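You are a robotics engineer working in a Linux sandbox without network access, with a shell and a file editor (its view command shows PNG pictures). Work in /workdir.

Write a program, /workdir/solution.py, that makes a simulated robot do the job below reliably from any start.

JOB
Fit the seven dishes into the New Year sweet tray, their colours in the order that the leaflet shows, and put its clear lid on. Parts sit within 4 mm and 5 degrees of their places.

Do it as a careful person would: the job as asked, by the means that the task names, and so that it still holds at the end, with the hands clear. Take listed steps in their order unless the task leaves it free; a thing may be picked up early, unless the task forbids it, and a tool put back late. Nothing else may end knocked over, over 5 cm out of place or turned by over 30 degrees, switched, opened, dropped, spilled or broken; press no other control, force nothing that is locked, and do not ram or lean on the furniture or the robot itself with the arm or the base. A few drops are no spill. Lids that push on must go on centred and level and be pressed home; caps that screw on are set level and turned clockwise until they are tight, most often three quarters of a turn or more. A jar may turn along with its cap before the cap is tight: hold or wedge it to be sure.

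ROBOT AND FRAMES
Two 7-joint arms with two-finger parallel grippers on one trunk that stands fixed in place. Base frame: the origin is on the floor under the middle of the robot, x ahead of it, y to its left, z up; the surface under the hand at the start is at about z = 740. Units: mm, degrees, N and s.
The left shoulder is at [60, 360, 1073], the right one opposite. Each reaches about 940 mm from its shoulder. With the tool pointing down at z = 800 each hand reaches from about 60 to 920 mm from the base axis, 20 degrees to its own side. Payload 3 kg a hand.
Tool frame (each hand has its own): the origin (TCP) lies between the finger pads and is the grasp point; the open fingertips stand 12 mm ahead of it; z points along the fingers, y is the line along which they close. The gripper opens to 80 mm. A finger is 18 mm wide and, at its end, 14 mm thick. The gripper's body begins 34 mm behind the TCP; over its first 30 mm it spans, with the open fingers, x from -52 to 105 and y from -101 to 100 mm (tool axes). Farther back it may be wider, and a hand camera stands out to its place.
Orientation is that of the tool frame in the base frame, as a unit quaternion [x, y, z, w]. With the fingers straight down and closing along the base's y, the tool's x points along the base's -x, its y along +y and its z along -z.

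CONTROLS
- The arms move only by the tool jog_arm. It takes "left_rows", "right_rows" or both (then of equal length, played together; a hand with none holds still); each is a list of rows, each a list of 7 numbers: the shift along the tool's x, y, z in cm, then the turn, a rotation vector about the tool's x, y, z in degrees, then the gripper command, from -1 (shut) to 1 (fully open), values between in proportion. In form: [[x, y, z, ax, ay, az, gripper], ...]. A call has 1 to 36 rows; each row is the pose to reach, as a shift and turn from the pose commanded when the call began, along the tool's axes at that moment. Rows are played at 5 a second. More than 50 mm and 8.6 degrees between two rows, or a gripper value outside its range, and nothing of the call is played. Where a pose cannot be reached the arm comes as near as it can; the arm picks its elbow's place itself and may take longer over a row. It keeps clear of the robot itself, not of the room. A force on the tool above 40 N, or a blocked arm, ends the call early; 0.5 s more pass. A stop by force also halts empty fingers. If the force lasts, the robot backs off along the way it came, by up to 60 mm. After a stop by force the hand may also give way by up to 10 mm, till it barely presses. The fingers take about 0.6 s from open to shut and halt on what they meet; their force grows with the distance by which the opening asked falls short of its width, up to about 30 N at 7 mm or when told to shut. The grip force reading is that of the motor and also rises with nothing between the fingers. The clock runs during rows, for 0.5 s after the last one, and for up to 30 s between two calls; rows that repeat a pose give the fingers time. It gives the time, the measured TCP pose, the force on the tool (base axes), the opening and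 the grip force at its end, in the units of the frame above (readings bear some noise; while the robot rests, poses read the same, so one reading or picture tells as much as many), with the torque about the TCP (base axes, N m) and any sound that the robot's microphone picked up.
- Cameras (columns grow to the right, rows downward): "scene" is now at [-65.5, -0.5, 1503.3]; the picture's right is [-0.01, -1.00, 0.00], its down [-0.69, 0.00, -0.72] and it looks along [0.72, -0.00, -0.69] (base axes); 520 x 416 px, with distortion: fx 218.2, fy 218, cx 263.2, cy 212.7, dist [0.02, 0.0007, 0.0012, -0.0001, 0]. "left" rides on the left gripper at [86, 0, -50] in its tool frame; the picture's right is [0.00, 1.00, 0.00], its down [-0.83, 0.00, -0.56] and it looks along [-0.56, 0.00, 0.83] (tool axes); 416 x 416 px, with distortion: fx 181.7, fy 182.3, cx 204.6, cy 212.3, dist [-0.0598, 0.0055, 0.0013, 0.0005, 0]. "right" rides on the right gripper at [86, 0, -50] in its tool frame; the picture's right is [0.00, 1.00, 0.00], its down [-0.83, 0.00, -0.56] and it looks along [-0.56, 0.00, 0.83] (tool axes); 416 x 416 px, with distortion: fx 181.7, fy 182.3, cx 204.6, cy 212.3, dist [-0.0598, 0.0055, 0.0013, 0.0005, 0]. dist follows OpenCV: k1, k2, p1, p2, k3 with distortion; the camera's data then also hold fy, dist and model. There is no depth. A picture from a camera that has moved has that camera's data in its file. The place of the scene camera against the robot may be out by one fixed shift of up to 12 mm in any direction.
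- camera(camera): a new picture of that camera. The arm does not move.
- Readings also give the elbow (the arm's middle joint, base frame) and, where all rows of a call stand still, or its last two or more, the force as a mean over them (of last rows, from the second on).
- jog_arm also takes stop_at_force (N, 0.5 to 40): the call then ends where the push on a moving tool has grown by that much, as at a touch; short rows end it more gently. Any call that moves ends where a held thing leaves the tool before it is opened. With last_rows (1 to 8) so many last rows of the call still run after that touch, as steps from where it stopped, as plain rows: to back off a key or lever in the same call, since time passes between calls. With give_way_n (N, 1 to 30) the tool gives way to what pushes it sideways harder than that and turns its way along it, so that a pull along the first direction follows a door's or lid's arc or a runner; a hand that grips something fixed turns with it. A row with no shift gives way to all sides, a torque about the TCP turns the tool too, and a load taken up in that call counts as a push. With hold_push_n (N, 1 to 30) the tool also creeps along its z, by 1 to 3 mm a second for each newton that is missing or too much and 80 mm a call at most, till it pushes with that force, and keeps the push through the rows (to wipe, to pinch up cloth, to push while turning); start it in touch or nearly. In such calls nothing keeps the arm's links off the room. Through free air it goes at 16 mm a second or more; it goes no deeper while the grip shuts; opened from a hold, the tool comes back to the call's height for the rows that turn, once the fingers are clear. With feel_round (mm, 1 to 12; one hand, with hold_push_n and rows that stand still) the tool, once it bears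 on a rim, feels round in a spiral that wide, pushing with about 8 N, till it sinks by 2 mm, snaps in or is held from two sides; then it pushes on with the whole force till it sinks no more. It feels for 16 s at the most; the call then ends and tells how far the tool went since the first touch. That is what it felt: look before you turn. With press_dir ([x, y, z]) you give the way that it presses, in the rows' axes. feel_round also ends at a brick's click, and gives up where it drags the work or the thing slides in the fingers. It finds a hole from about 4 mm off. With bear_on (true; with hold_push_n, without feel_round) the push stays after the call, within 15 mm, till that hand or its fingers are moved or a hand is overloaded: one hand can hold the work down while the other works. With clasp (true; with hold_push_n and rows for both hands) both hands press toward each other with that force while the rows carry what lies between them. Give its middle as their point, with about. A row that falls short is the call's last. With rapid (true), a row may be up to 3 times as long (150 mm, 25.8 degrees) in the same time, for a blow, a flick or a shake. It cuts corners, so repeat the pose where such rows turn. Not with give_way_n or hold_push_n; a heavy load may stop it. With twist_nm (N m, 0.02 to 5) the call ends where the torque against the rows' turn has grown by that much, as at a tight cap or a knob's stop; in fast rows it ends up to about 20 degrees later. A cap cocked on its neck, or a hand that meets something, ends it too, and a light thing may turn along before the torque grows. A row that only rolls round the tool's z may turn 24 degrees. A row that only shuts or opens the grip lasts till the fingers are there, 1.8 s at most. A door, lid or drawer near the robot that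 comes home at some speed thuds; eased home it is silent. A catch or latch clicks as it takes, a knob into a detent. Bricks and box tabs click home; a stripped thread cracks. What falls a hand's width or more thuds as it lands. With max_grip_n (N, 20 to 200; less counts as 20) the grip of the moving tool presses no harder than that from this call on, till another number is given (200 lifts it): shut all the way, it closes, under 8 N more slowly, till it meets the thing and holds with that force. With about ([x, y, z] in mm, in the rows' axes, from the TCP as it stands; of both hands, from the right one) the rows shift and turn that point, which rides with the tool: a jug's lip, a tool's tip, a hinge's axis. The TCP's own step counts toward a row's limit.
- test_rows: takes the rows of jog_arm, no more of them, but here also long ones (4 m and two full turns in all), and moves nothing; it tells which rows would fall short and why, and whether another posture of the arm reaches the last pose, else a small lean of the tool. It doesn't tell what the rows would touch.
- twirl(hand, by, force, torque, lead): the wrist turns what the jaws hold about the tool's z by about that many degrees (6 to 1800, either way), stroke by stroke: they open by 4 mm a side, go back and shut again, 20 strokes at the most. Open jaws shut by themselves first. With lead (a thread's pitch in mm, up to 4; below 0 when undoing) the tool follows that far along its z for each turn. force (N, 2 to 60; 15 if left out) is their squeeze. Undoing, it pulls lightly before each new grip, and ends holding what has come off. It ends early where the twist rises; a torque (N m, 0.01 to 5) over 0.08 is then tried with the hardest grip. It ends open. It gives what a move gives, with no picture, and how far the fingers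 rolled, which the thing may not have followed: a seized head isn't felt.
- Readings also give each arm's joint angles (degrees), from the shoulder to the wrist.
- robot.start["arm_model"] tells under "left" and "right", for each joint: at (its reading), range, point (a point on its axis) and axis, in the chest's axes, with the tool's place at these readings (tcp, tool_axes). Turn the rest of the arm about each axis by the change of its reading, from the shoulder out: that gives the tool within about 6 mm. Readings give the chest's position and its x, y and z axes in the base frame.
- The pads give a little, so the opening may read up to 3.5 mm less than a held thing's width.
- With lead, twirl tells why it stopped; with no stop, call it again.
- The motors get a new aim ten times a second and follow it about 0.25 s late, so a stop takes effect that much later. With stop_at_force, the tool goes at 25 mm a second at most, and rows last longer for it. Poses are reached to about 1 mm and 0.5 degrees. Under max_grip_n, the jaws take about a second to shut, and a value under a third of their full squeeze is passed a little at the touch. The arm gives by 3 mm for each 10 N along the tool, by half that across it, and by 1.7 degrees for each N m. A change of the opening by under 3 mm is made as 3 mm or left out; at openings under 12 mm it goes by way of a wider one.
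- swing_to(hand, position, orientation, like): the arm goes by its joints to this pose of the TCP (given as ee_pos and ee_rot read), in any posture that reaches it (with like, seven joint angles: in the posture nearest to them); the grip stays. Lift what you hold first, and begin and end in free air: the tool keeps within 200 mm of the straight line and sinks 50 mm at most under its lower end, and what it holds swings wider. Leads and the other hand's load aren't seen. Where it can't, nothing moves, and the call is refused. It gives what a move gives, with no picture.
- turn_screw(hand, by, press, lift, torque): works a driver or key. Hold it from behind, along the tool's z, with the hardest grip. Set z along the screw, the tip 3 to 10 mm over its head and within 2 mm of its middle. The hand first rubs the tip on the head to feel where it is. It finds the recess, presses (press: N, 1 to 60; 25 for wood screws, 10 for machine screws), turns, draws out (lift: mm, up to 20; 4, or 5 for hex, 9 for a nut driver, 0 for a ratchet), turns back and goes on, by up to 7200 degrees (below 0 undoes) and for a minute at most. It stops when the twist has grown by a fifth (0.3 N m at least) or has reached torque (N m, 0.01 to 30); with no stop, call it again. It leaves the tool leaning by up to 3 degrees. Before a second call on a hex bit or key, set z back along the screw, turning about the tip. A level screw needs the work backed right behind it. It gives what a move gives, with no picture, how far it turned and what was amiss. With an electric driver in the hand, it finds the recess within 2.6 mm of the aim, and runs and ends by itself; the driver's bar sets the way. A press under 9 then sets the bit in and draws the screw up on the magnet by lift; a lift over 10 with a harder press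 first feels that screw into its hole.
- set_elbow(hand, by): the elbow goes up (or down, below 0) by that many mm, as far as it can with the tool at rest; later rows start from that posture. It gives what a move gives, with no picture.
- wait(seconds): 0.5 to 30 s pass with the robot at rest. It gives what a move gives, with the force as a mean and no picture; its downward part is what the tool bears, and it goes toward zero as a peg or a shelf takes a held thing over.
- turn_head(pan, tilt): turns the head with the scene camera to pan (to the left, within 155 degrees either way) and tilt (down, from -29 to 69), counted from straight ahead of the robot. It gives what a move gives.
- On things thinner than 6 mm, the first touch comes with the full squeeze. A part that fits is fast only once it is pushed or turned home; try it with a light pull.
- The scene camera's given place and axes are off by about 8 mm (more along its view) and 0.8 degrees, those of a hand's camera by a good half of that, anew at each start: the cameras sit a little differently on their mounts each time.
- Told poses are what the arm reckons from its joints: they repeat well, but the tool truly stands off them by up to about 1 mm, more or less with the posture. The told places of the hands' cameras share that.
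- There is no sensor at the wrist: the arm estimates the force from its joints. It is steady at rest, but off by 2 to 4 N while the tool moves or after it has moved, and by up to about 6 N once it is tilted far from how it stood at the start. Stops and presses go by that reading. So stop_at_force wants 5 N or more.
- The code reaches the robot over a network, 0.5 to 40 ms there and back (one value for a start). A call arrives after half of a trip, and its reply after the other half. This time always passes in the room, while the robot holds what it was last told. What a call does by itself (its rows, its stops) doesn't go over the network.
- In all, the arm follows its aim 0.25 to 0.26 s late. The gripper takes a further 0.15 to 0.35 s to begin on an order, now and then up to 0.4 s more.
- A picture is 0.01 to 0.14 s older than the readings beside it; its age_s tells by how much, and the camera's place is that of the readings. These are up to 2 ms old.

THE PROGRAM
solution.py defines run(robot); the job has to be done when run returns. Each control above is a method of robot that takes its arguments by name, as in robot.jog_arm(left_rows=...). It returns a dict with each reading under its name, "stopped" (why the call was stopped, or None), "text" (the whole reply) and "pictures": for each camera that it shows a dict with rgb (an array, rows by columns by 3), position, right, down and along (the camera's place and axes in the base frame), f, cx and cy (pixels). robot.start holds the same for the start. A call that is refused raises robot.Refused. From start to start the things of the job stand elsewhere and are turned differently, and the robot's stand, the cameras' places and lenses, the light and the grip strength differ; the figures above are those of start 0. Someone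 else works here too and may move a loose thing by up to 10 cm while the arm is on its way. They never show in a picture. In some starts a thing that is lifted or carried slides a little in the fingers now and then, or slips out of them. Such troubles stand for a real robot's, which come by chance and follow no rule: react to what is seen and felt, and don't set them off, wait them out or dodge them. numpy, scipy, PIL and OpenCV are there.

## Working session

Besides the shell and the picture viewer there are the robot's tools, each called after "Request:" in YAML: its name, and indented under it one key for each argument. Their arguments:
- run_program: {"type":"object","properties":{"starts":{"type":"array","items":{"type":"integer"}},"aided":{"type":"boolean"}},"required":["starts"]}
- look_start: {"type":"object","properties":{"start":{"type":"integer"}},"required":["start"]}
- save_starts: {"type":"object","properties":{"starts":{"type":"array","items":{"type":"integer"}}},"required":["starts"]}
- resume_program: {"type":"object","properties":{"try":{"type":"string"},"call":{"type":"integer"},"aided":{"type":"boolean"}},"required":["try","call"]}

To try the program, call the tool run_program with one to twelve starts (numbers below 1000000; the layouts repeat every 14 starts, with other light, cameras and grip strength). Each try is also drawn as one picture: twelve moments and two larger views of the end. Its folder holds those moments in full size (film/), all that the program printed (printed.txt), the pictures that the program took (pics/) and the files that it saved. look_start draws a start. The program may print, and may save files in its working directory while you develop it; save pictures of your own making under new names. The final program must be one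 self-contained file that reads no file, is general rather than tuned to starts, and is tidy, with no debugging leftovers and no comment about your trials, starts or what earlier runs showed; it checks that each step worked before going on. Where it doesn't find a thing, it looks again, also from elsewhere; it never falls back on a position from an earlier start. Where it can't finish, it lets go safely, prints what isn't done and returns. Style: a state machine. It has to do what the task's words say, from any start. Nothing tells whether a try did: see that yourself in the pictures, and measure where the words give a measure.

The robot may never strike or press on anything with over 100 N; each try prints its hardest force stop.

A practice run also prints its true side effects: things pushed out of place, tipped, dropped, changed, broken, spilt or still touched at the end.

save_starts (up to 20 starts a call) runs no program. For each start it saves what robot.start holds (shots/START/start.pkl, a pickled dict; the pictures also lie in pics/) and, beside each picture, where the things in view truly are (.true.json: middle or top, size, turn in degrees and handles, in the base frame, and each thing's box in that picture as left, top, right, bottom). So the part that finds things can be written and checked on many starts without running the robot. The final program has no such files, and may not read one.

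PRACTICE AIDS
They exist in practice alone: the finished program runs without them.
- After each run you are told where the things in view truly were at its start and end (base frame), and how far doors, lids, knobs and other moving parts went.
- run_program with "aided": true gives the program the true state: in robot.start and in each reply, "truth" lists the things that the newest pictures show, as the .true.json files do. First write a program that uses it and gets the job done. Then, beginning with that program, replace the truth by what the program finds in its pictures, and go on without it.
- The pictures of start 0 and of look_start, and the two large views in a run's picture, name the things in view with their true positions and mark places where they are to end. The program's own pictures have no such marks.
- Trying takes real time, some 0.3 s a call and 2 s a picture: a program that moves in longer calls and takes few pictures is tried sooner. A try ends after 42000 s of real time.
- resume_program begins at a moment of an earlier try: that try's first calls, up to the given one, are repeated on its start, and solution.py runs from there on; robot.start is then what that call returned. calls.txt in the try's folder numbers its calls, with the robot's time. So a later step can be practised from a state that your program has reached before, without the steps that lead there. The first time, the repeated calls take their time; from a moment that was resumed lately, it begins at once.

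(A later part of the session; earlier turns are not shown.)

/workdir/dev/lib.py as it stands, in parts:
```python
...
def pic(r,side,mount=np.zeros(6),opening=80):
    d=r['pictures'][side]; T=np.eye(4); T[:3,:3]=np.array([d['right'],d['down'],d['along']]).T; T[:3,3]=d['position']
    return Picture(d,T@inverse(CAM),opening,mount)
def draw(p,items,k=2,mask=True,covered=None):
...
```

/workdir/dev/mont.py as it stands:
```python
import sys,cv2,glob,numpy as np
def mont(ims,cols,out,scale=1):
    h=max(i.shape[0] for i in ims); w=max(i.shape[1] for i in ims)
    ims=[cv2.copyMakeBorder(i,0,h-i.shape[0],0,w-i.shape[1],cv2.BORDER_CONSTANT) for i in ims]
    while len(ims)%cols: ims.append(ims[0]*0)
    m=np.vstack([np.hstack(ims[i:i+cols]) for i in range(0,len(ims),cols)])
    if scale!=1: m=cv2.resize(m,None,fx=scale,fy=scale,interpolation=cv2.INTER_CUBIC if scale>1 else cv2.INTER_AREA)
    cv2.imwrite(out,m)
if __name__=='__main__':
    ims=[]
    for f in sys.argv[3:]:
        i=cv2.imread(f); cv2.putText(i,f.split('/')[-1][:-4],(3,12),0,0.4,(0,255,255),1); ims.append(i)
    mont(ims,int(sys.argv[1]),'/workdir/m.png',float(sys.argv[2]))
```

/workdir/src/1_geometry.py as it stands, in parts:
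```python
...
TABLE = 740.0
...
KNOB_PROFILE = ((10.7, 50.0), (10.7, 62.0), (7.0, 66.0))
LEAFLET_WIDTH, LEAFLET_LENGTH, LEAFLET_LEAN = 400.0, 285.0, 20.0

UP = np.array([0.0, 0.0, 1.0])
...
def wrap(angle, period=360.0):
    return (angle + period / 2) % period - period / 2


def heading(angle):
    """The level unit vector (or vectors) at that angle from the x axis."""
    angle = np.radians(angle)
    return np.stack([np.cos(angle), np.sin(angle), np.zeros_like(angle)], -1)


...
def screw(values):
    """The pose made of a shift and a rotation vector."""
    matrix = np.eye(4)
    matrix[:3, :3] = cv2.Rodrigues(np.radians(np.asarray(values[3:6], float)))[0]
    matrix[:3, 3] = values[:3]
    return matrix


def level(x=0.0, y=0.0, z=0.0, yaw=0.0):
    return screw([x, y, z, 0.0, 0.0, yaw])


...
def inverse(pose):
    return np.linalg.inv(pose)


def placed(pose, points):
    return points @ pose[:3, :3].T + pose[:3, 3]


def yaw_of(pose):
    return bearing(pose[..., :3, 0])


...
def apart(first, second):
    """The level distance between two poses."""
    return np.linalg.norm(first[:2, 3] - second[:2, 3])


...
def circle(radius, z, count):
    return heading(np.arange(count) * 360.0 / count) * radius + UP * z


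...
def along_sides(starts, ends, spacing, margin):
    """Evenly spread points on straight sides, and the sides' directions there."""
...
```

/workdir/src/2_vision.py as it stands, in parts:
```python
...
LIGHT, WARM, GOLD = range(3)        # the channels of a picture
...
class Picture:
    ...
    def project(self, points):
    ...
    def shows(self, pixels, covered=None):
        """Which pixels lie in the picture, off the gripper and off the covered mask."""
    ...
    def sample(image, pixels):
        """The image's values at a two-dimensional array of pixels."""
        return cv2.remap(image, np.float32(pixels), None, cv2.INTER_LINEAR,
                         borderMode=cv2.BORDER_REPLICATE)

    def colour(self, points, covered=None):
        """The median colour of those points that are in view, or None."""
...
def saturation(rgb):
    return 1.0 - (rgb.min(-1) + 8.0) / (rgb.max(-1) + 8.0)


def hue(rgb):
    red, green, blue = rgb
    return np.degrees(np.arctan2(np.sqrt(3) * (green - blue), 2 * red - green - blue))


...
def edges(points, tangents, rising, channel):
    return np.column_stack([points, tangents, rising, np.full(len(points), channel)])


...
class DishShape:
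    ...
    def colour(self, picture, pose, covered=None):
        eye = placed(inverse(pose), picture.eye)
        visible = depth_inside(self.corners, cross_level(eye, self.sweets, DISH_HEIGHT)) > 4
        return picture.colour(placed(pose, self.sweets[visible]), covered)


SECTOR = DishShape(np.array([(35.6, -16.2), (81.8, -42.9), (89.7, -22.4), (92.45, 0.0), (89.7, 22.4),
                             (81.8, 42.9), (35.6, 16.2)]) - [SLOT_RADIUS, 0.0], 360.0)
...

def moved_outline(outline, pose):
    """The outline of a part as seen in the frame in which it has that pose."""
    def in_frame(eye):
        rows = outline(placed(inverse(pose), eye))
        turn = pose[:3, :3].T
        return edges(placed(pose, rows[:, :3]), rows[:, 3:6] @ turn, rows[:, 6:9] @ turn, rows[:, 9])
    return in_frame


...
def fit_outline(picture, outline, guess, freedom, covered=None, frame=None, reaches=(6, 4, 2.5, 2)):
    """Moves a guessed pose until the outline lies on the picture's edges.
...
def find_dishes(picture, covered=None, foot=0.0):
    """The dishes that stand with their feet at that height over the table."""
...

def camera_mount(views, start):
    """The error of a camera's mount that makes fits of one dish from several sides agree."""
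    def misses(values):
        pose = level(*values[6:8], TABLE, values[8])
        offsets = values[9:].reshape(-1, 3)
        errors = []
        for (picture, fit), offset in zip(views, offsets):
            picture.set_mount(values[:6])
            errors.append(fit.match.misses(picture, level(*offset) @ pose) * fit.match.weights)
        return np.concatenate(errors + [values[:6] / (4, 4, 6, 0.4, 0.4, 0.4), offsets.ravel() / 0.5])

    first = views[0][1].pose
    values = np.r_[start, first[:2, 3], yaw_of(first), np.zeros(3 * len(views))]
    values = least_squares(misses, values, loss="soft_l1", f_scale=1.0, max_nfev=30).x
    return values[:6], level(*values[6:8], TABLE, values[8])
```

View /workdir/m.png

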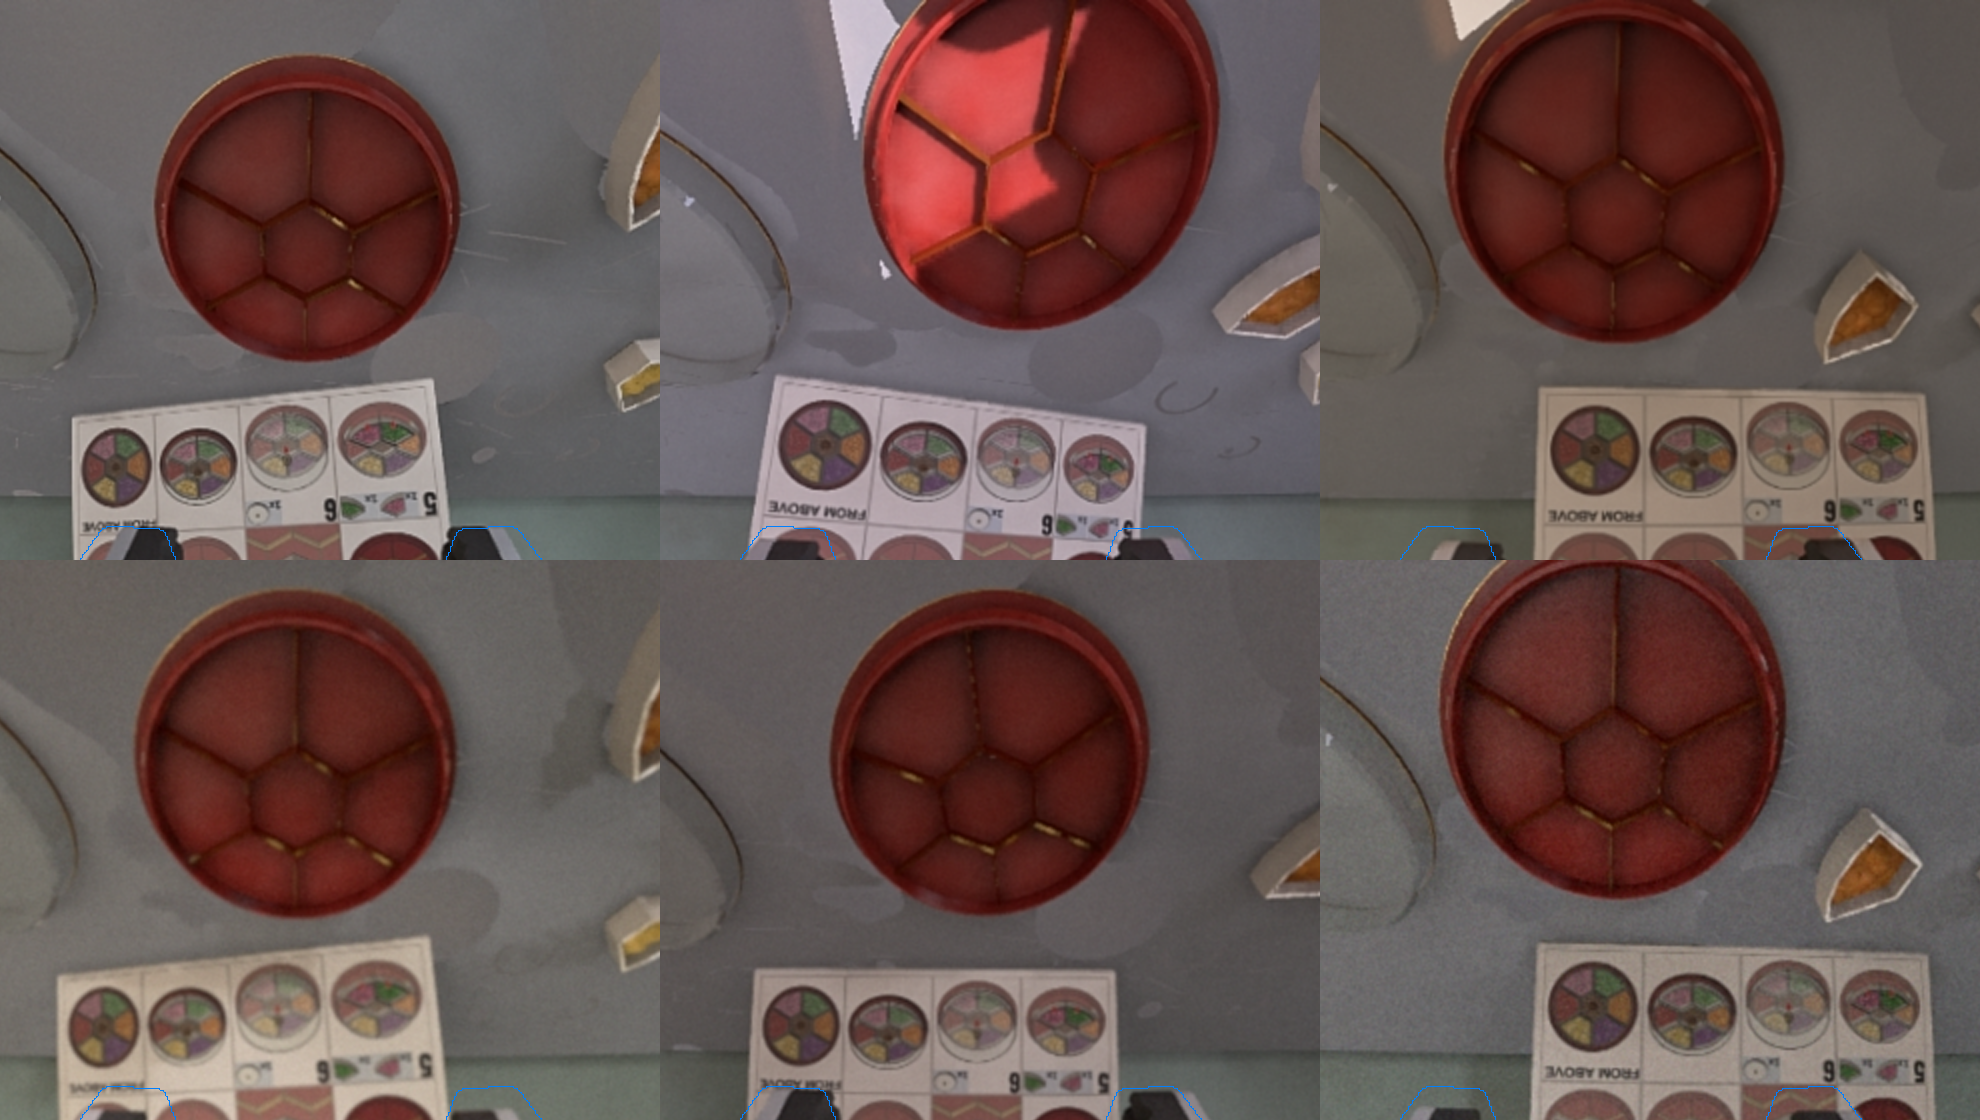

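```bash
cd /workdir/dev; cat > v2.py <<'E'
exec(open('lib.py').read())
for s in (7,29,38,49,37,52,3):
    L=pickle.load(open(f'../runs/010_start{s}/log.pkl','rb'))
    print(s,{t['name'] for _,_,r in L for t in r['truth']}-set(), [t for _,_,r in L for t in r['truth'] if 'leaf' in t['name']][:1])
E
python v2.py; grep -ril leaflet ../shots/*/pics/*.json | head; grep -ri leaflet ../runs/*/printed.txt ../runs/*/calls.txt | head; ls ../pics
```

```text
7 {'candied ginger dish', 'tamarind dish', 'winter melon dish', 'clear tray lid', 'candied coconut dish', 'sweet potato dish', 'leaflet', 'candied kumquat dish', 'melon seed dish', 'lacquer sweet tray'} [{'name': 'leaflet', 'centre': [1078.0, -147.0, 873.0], 'size': [420.0, 193.0, 265.0], 'yaw': -81.0, 'tilt': 0, 'foot_top_z': [740.0, 1005.0]}]
29 {'candied ginger dish', 'tamarind dish', 'winter melon dish', 'clear tray lid', 'candied coconut dish', 'sweet potato dish', 'leaflet', 'candied kumquat dish', 'melon seed dish', 'lacquer sweet tray'} [{'name': 'leaflet', 'centre': [1087.0, -90.0, 873.0], 'size': [420.0, 193.0, 265.0], 'yaw': -102.0, 'tilt': 0, 'foot_top_z': [740.0, 1005.0]}]
38 {'candied ginger dish', 'tamarind dish', 'winter melon dish', 'clear tray lid', 'candied coconut dish', 'sweet potato dish', 'leaflet', 'candied kumquat dish', 'melon seed dish', 'lacquer sweet tray'} [{'name': 'leaflet', 'centre': [1069.0, 29.0, 873.0], 'size': [420.0, 193.0, 265.0], 'yaw': -92.0, 'tilt': 0, 'foot_top_z': [740.0, 1005.0]}]
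49 {'candied ginger dish', 'tamarind dish', 'winter melon dish', 'clear tray lid', 'candied coconut dish', 'sweet potato dish', 'leaflet', 'candied kumquat dish', 'melon seed dish', 'lacquer sweet tray'} [{'name': 'leaflet', 'centre': [1078.0, -147.0, 873.0], 'size': [420.0, 193.0, 265.0], 'yaw': -81.0, 'tilt': 0, 'foot_top_z': [740.0, 1005.0]}]
37 {'candied ginger dish', 'tamarind dish', 'winter melon dish', 'clear tray lid', 'candied coconut dish', 'sweet potato dish', 'leaflet', 'candied kumquat dish', 'melon seed dish', 'lacquer sweet tray'} [{'name': 'leaflet', 'centre': [1111.0, -128.0, 873.0], 'size': [420.0, 193.0, 265.0], 'yaw': -91.0, 'tilt': 0, 'foot_top_z': [740.0, 1005.0]}]
52 {'candied ginger dish', 'tamarind dish', 'winter melon dish', 'clear tray lid', 'candied coconut dish', 'sweet potato dish', 'leaflet', 'candied kumquat dish', 'melon seed dish', 'lacquer sweet tray'} [{'name': 'leaflet', 'centre': [1069.0, 28.0, 873.0], 'size': [420.0, 193.0, 265.0], 'yaw': -92.0, 'tilt': 0, 'foot_top_z': [740.0, 1005.0]}]
3 {'candied ginger dish', 'tamarind dish', 'winter melon dish', 'clear tray lid', 'candied coconut dish', 'sweet potato dish', 'leaflet', 'candied kumquat dish', 'melon seed dish', 'lacquer sweet tray'} [{'name': 'leaflet', 'centre': [1036.0, 13.0, 873.0], 'size': [420.0, 193.0, 265.0], 'yaw': -90.0, 'tilt': 0, 'foot_top_z': [740.0, 1005.0]}]
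```

```bash
cd /workdir/dev; cat > v2.py <<'E'
exec(open('lib.py').read())
def lo(W,lean,n=297):
    up=np.array([0,np.sin(np.radians(lean)),np.cos(np.radians(lean))])
    a,b=np.array([-W/2,0,0.]),np.array([W/2,0,0.])
    pts,tan=along_sides([a,b,a+up*n,b+up*n],[b,b+up*n,a,a+up*n],6,4)
    nrm=np.cross([1,0,0],up)
    return edges(pts,tan,np.cross(nrm,tan),LIGHT),up
ims=[]
for s in (7,29,38,49,37,52,3):
    L=pickle.load(open(f'../runs/010_start{s}/log.pkl','rb'))
    t=[t for _,_,r in L for t in r['truth'] if 'leaf' in t['name']][0]
    for tag,cam,r in L:
        if tag=='leaf':
            p=pic(r,cam)
            best=[]
            for lean in (15,20,25,30,35):
                rows,up=lo(420,lean)
                G=level(*t['centre'][:2],740,t['yaw'])@level(y=-80)
                f=fit_outline(p,lambda e:rows,G,(30,30,3,.1,.1,10),reaches=(16,10,6,4,2.5,2))
                best.append((round(f.support,2),lean,f))
            print(s,[(b[0].item(),b[1]) for b in best]); _,lean,f=max(best,key=lambda b:b[0]); print((inverse(level(*t['centre'][:2],740,t['yaw']))@f.pose)[:3,3],yaw_of(f.pose)-t['yaw'])
            rows,up=lo(420,lean)
            v,u=np.mgrid[170:-20:-.7,-230:230:.7]
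            P=u[...,None]*[1,0,0]+v[...,None]*up
            ims.append(np.uint8(p.sample(p.rgb,p.project(placed(f.pose,P))))[...,::-1])
mont(ims,2,'../m.png')
E
python v2.py
```

```text
7 [(0.74, 15), (0.81, 20), (0.85, 25), (0.98, 30), (0.71, 35)]
[  1.55 -91.56   4.12] 0.26693662735597457
29 [(0.77, 15), (0.76, 20), (0.81, 25), (0.85, 30), (0.58, 35)]
[   0.85 -101.19    9.99] -0.20095996062202914
38 [(0.62, 15), (0.65, 20), (0.74, 25), (0.74, 30), (0.62, 35)]
[ -1.56 -91.97  -0.42] 0.9606913313998859
49 [(0.74, 15), (0.77, 20), (0.85, 25), (1.0, 30), (0.67, 35)]
[   4.66 -100.49   10.8 ] 0.16734683462527755
37 [(0.43, 15), (0.74, 20), (0.79, 25), (0.95, 30), (0.66, 35)]
[  -3.35 -102.19    2.57] 0.7124393346981748
52 [(0.63, 15), (0.69, 20), (0.77, 25), (0.97, 30), (0.7, 35)]
[  -3.71 -104.68    8.3 ] -0.2446689752698319
3 [(0.58, 15), (0.6, 20), (0.66, 25), (0.71, 30), (0.57, 35)]
[  1.22 -91.87   6.26] -0.03320303353484633
```

View /workdir/m.png

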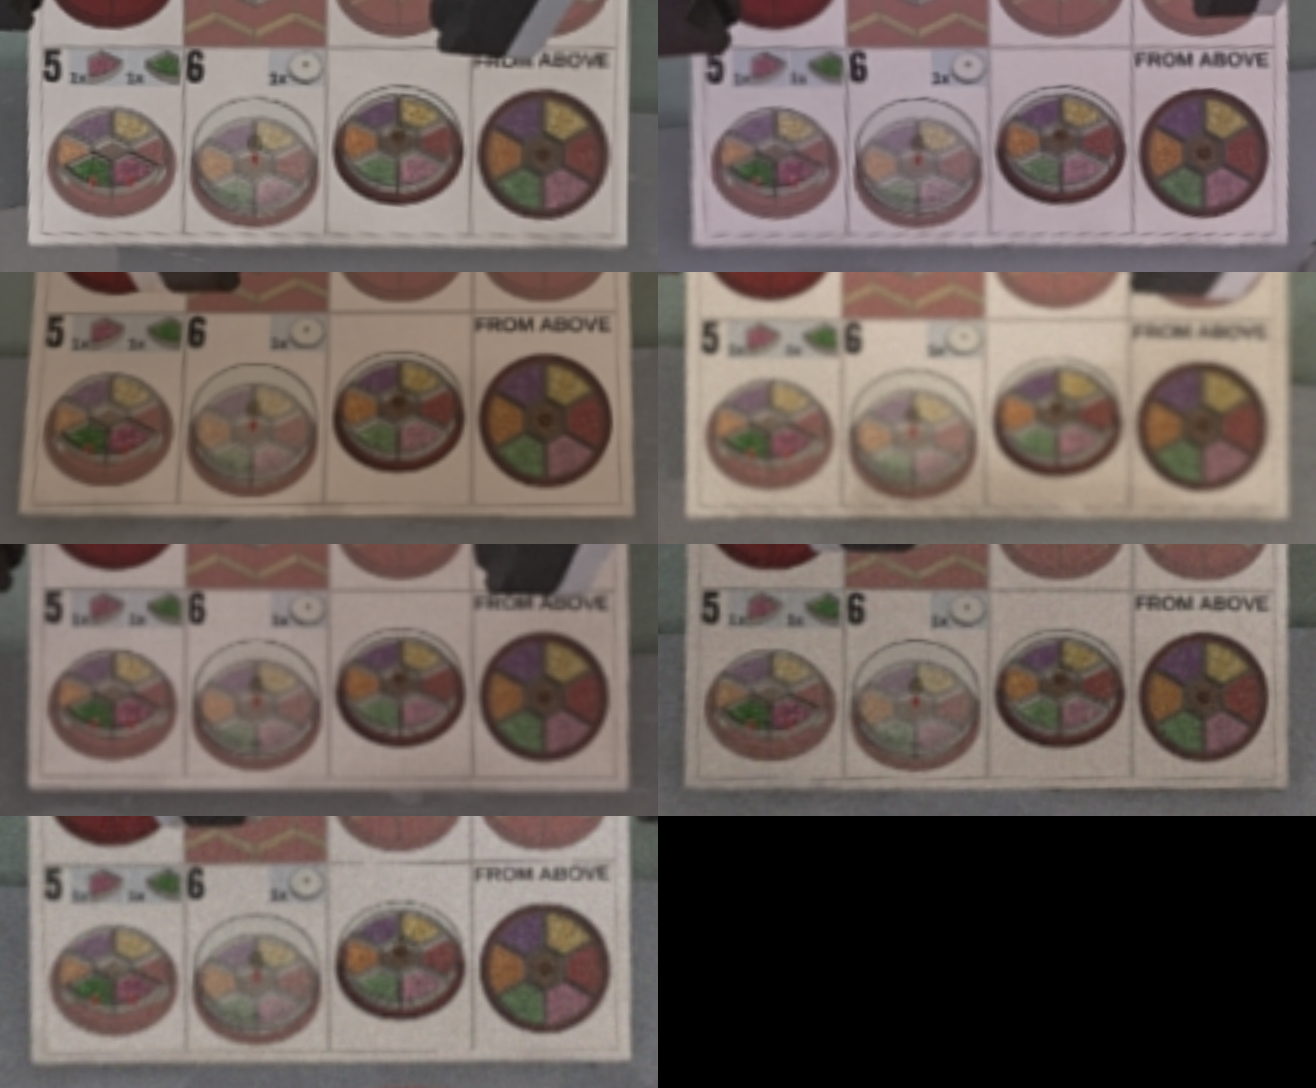

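```bash
cd /workdir; python - <<'E'
import re
s=open('src/1_geometry.py').read()
s=s.replace("LEAFLET_WIDTH, LEAFLET_LENGTH, LEAFLET_LEAN = 400.0, 285.0, 20.0\n",
"LEAFLET_WIDTH, LEAFLET_LENGTH, LEAFLET_LEAN, LEAFLET_FOOT = 420.0, 297.0, 30.0, 6.0\nPLAN_MIDDLE, PLAN_RADIUS = (151.5, 63.0, 0.0), 45.5     # the leaflet's view from above\n")
open('src/1_geometry.py','w').write(s)
s=open('src/2_vision.py').read()
s=s.replace('''def moved_outline(outline, pose):''','''SHEET = screw([0.0, 0.0, LEAFLET_FOOT, 90.0 - LEAFLET_LEAN, 0.0, 0.0])


def sheet_outline(_eye=None):
    """The lower border of the leaflet's sheet and its round view from above."""
    corners = np.array([(-0.5, 0.4, 0), (-0.5, 0, 0), (0.5, 0, 0), (0.5, 0.4, 0)])
    corners = corners * [LEAFLET_WIDTH, LEAFLET_LENGTH, 0]
    points, tangents = along_sides(corners[:-1], corners[1:], 12.0, 6.0)
    outward = circle(1.0, 0.0, 24)
    return np.vstack([edges(points, tangents, np.cross(UP, tangents), LIGHT),
                      edges(outward * PLAN_RADIUS + PLAN_MIDDLE, np.cross(UP, outward), outward, LIGHT)])


def moved_outline(outline, pose):''')
s=s.replace('''def camera_mount(views, start):''','''def find_leaflet(picture):
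    """The fit of the leaflet, which stands behind the parts and faces the robot."""
    outline = moved_outline(sheet_outline, SHEET)
    rows = outline(picture.eye)
    light = np.log(cv2.GaussianBlur(picture.channels[LIGHT], (0, 0), 1.0) + 10.0)
    places = np.mgrid[860:1140:7.0, -400:300:7.0, TABLE:TABLE + 1].reshape(3, -1).T
    guesses = []
    for yaw in np.arange(-120.0, -59.0, 3.0):
        inside, outside = (
            picture.project(places[:, None] + placed(level(yaw=yaw), rows[:, :3] + step * rows[:, 6:9]))
            for step in (6.0, -6.0))
        contrast = picture.sample(light, inside) - picture.sample(light, outside)
        scores = (np.clip(contrast, -0.2, 0.2) * picture.shows(inside) * picture.shows(outside)).mean(1)
        guesses.append((scores.max(), level(*places[scores.argmax()], yaw)))
    fits = [fit_outline(picture, outline, guess, (10, 10, 3, 1, 0.1, 4))
            for _, guess in sorted(guesses, key=lambda each: -each[0])[:3]]
    fits = [fit for fit in fits if fit.support > 0.7 and fit.match.share_in_view > 0.7]
    return max(fits, key=lambda fit: fit.support, default=None)


def leaflet_colours(picture, leaflet):
    """The colours of the six outer dishes in the view from above, counter-clockwise from the right."""
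    radii, swings = np.mgrid[0.45:0.76:0.05, -12:13:4].reshape(2, -1)
    return [picture.colour(placed(leaflet @ SHEET,
                                  heading(angle + swings) * radii[:, None] * PLAN_RADIUS + PLAN_MIDDLE))
            for angle in range(0, 360, 60)]


def camera_mount(views, start):''')
open('src/2_vision.py','w').write(s)
E
cd dev; cat > t2.py <<'E'
from lib import *
for s in (7,29,38,49,37,52,3):
    L=pickle.load(open(f'/workdir/runs/010_start{s}/log.pkl','rb'))
    TT={t['name']:t for _,_,r in L[::-1] for t in r['truth']}
    t=TT['leaflet']
    for i,(tag,side,r) in enumerate(L):
        if tag not in('survey','leaf'): continue
        t0=time.time(); p=pic(r,side); f=find_leaflet(p)
        if f is None: print(s,side,tag,None); continue
        c=leaflet_colours(p,f.pose)
        print(s,side,tag,'%.1fs'%(time.time()-t0),round(f.support,2),round(f.match.share_in_view,2),(inverse(level(*t['centre'][:2],740,t['yaw']))@f.pose)[:3,3],round(yaw_of(f.pose)-t['yaw'],1),[None if x is None else (round(hue(x)),round(float(saturation(x)),2)) for x in c])
E
python t2.py
cat > t3.py <<'E'
from lib import *
M={}
for s in (7,29,38,49,37,52,3):
    L=pickle.load(open(f'/workdir/runs/010_start{s}/log.pkl','rb'))
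    for side,name in (('left','melon seed dish'),('right','sweet potato dish')):
        t=[t for _,sd,r in L if sd==side for t in r['truth'] if t['name']==name][-1]
        G=level(*t['centre'][:2],740,t['yaw']); views=[]
        t0=time.time()
        for tag,sd,r in L:
            if tag=='cal' and sd==side:
                p=pic(r,side); F=[f for f in find_dishes(p) if apart(f.pose,G)<20]
                if not F: print('miss'); continue
                views.append((p,fit_outline(p,SECTOR.outline,F[0].pose,(6,6,6,.5,.5,3))))
        m,P=camera_mount(views,np.zeros(6))
        re=[fit_outline(p,SECTOR.outline,P,(6,6,6,.5,.5,3)) for p,f in views]
        print(s,side,'%.1f'%(time.time()-t0),m,'err',P[:2,3]-G[:2,3],round(wrap(yaw_of(P)-t['yaw']),1),[round(f.support,2).item() for _,f in views],np.array([f.pose[:3,3]-P[:3,3] for f in re]).ravel().round(1))
        M[s,side]=m
pickle.dump(M,open('mounts.pkl','wb'))
E
python t3.py
```

```text
7 left survey None
7 left survey None
7 right survey 1.0s 0.93 0.77 [ -0.14 -96.04  -5.1 ] -0.2 [(5, 0.39), (44, 0.37), (-52, 0.18), (26, 0.5), (100, 0.24), (-9, 0.24)]
7 right survey None
7 right leaf 1.0s 1.0 1.0 [  0.35 -91.55  -3.39] -0.0 [(5, 0.4), (43, 0.4), (-53, 0.19), (26, 0.49), (97, 0.24), (-8, 0.23)]
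29 left survey None
29 left survey 1.1s 1.0 0.84 [ -1.54 -95.17  -6.26] -0.3 [(4, 0.41), (44, 0.4), (-50, 0.21), (27, 0.5), (96, 0.24), (-9, 0.23)]
29 right survey None
29 right survey None
29 right leaf 1.1s 1.0 1.0 [  2.86 -98.84   0.86] 0.2 [(4, 0.4), (43, 0.4), (-52, 0.2), (27, 0.5), (94, 0.24), (-8, 0.23)]
38 left survey None
38 left survey 1.1s 1.0 0.99 [   2.46 -101.24   -0.15] 0.2 [(6, 0.43), (45, 0.41), (-48, 0.21), (29, 0.51), (92, 0.27), (-8, 0.22)]
38 right survey None
38 right survey 1.1s 0.87 0.82 [ -3.15 -98.7    3.6 ] 0.9 [(6, 0.43), (44, 0.42), (-47, 0.23), (29, 0.52), (93, 0.29), (-6, 0.23)]
38 right leaf 1.1s 0.91 1.0 [ -0.62 -98.83   0.08] 1.0 [(7, 0.45), (43, 0.42), (-42, 0.22), (29, 0.54), (88, 0.28), (-5, 0.24)]
49 left survey None
49 left survey None
49 right survey 1.2s 1.0 0.73 [  3.58 -98.35   4.02] -0.2 [(7, 0.41), (43, 0.4), (-48, 0.21), (27, 0.5), (95, 0.26), (-8, 0.23)]
49 right survey None
49 right leaf 1.2s 1.0 1.0 [   3.85 -100.45    3.59] -0.1 [(7, 0.41), (44, 0.4), (-48, 0.2), (28, 0.5), (93, 0.25), (-7, 0.22)]
37 left survey None
37 left survey 1.1s 0.75 0.82 [ -18.69 -107.14   -2.64] -0.4 [(3, 0.39), (44, 0.38), (-56, 0.21), (29, 0.48), (99, 0.24), (-13, 0.22)]
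37 right survey None
37 right survey 1.1s 0.71 0.75 [-104.96 -103.8    -2.75] -0.0 [(8, 0.19), (44, 0.26), (-60, 0.14), (31, 0.24), (40, 0.1), (1, 0.12)]
37 right leaf 1.1s 1.0 1.0 [  -3.77 -102.4    -4.09] 0.7 [(5, 0.41), (43, 0.4), (-52, 0.21), (27, 0.5), (96, 0.24), (-9, 0.23)]
52 left survey None
52 left survey 1.2s 1.0 0.97 [  4.85 -96.74   0.86] 0.3 [(6, 0.43), (45, 0.41), (-49, 0.22), (29, 0.51), (94, 0.28), (-7, 0.23)]
52 right survey None
52 right survey 1.2s 1.0 0.79 [  -2.4  -102.31    4.26] -0.3 [(5, 0.41), (44, 0.4), (-54, 0.21), (28, 0.51), (94, 0.26), (-10, 0.23)]
52 right leaf 1.1s 1.0 1.0 [  -3.44 -105.28    2.33] -0.1 [(6, 0.43), (45, 0.42), (-45, 0.21), (29, 0.53), (92, 0.27), (-6, 0.23)]
3 left survey None
3 left survey 1.3s 0.99 1.0 [   7.87 -103.05    6.25] 0.0 [(6, 0.41), (43, 0.42), (-48, 0.19), (26, 0.5), (95, 0.24), (-5, 0.24)]
3 right survey None
3 right survey 1.4s 0.9 0.87 [  1.08 -93.77  -1.81] 1.0 [(7, 0.41), (43, 0.42), (-46, 0.19), (27, 0.5), (92, 0.25), (-5, 0.24)]
3 right leaf 1.1s 0.91 1.0 [  2.66 -91.48  -1.78] 0.5 [(6, 0.41), (42, 0.42), (-53, 0.19), (27, 0.51), (93, 0.26), (-5, 0.24)]
7 left 2.1 [ 1.86 -3.06 -2.28 -0.2   0.21  0.08] err [-1.04 -0.33] 0.4 [0.97, 0.96, 0.96, 1.0] [-0.1  0.   0.   0.1 -0.  -0.2 -0.2 -0.1 -0.3  0.1 -0.   0.3]
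7 right 2.0 [-0.14  0.4  -6.77 -0.03 -0.09 -0.01] err [-0.37 -0.36] -0.1 [0.97, 0.97, 1.0, 1.0] [-0.3 -0.1  0.1  0.3  0.1 -0.  -0.4  0.1 -0.4  0.3 -0.   0.1]
29 left 2.4 [-1.03  2.16 -8.23  1.08 -0.1  -0.1 ] err [-1.87  0.55] -0.9 [1.0, 0.69, 0.97, 0.97] [ 0.7  0.2 -0.8  1.6 -0.8 -0.5  0.  -0.2 -0.4  0.  -0.4 -0.4]
29 right 2.0 [0.62 0.47 3.92 0.02 0.06 0.01] err [-0.17 -0.31] 0.3 [1.0, 0.98, 1.0, 1.0] [-0.2 -0.3 -0.2 -0.1  0.2  0.2 -0.1  0.2 -0.3  0.4 -0.1  0.1]
38 left 2.1 [-1.79  0.89  0.63 -0.15  0.21  0.07] err [-1.   -0.67] 0.3 [1.0, 0.86, 1.0, 1.0] [-0.1 -0.1  0.3  0.2  0.2 -0.1 -0.3 -0.1 -0.5  0.2 -0.  -0.1]
38 right 2.2 [-5.66  0.62  5.32  0.09  0.03  0.07] err [-0.18 -1.22] 0.1 [0.92, 0.93, 1.0, 1.0] [-0.4 -0.3 -0.2  0.2  0.2  0.1 -0.2  0.1 -0.5  0.4 -0.1  0.2]
miss
49 left 2.0 [-1.18  0.13  5.09  0.11  0.17  0.04] err [1.35 0.06] 0.0 [0.75, 0.78, 0.78] [-0.1  0.2 -0.2 -0.4  0.  -0.5  0.4 -0.1  0.1]
49 right 2.2 [ 3.24 -2.04  5.55 -0.07  0.   -0.  ] err [-0.69 -0.11] -0.2 [0.96, 0.95, 1.0, 1.0] [-0.4 -0.2  0.3  0.3  0.3 -0.1 -0.2  0.  -0.7  0.3 -0.   0.2]
37 left 1.9 [  0.38   2.55 -10.62   0.27  -0.29  -0.13] err [ 0.42 -0.52] -0.2 [0.96, 0.77, 0.98, 0.99] [ 0.1  0.1 -0.5  0.7 -0.4 -0.2  0.1 -0.1 -0.7 -0.  -0.  -0.3]
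37 right 2.3 [-2.41  1.82  3.67 -0.48 -0.48 -0.09] err [ 0.15 -0.41] -0.2 [0.93, 0.91, 0.97, 0.99] [-0.5 -0.2  0.1  0.3  0.3  0.1 -0.5 -0.1 -0.2  0.6  0.1  0.2]
52 left 2.0 [ 4.29 -0.05 -0.42  0.    0.13  0.05] err [-0.43  0.15] 0.3 [0.99, 0.92, 1.0, 1.0] [ 0.1 -0.1  0.2  0.2 -0.1 -0.3  0.   0.2 -0.1 -0.1 -0.1 -0.2]
52 right 2.0 [-0.75  1.94  3.4  -0.02 -0.16  0.07] err [-1.81  0.44] -0.3 [0.61, 0.56, 1.0, 1.0] [ 1.4  0.9  4.6 -0.2  1.5  4.8 -0.3  0.1  4.  -0.2 -0.3  4.7]
miss
3 left 2.5 [ 4.   -1.16  8.33 -0.26  0.23  0.06] err [0.65 0.54] -0.7 [1.0, 1.0, 0.99] [ 0.1  0.   0.1 -0.1 -0.  -0.7  0.1 -0.2  0.3]
3 right 2.1 [-3.45 -1.05 -0.93  0.12  0.35  0.13] err [ 1.29 -0.3 ] 0.1 [0.93, 0.94, 1.0, 1.0] [-0.2 -0.3 -0.4 -0.1  0.3  0.2  0.   0.2 -0.6  0.2 -0.1  0.2]
```

```bash
cd /workdir/dev; cat > t4.py <<'E'
from lib import *
for s in (7,29,38,49,37,52,3):
    L=pickle.load(open(f'/workdir/runs/010_start{s}/log.pkl','rb'))
    last={}
    for i,(tag,sd,r) in enumerate(L):
        for t in r['truth']:
            c=np.r_[t['centre'],t['yaw']]
            if t['name'] in last and np.abs(last[t['name']][0]-c).max()>1.5: print(s,i,tag,sd,t['name'],last[t['name']],c)
            last[t['name']]=(c,i)
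ims=[]
for s,side in ((52,'right'),(29,'left'),(49,'left'),(3,'left')):
    L=pickle.load(open(f'/workdir/runs/010_start{s}/log.pkl','rb'))
    for tag,sd,r in L:
        if tag=='cal' and sd==side:
            p=pic(r,side); F=find_dishes(p)
            ims.append(draw(p,[(f.shape.outline,f.pose) for f in F],k=1))
mont(ims,4,'../m.png')
E
python t4.py
```

```text
38 16 lid right clear tray lid (array([ 814., -336.,  773.,  -85.]), 15) [ 783. -389.  773.  -86.]
38 17 lid right clear tray lid (array([ 783., -389.,  773.,  -86.]), 16) [ 782. -391.  773.  -86.]
```

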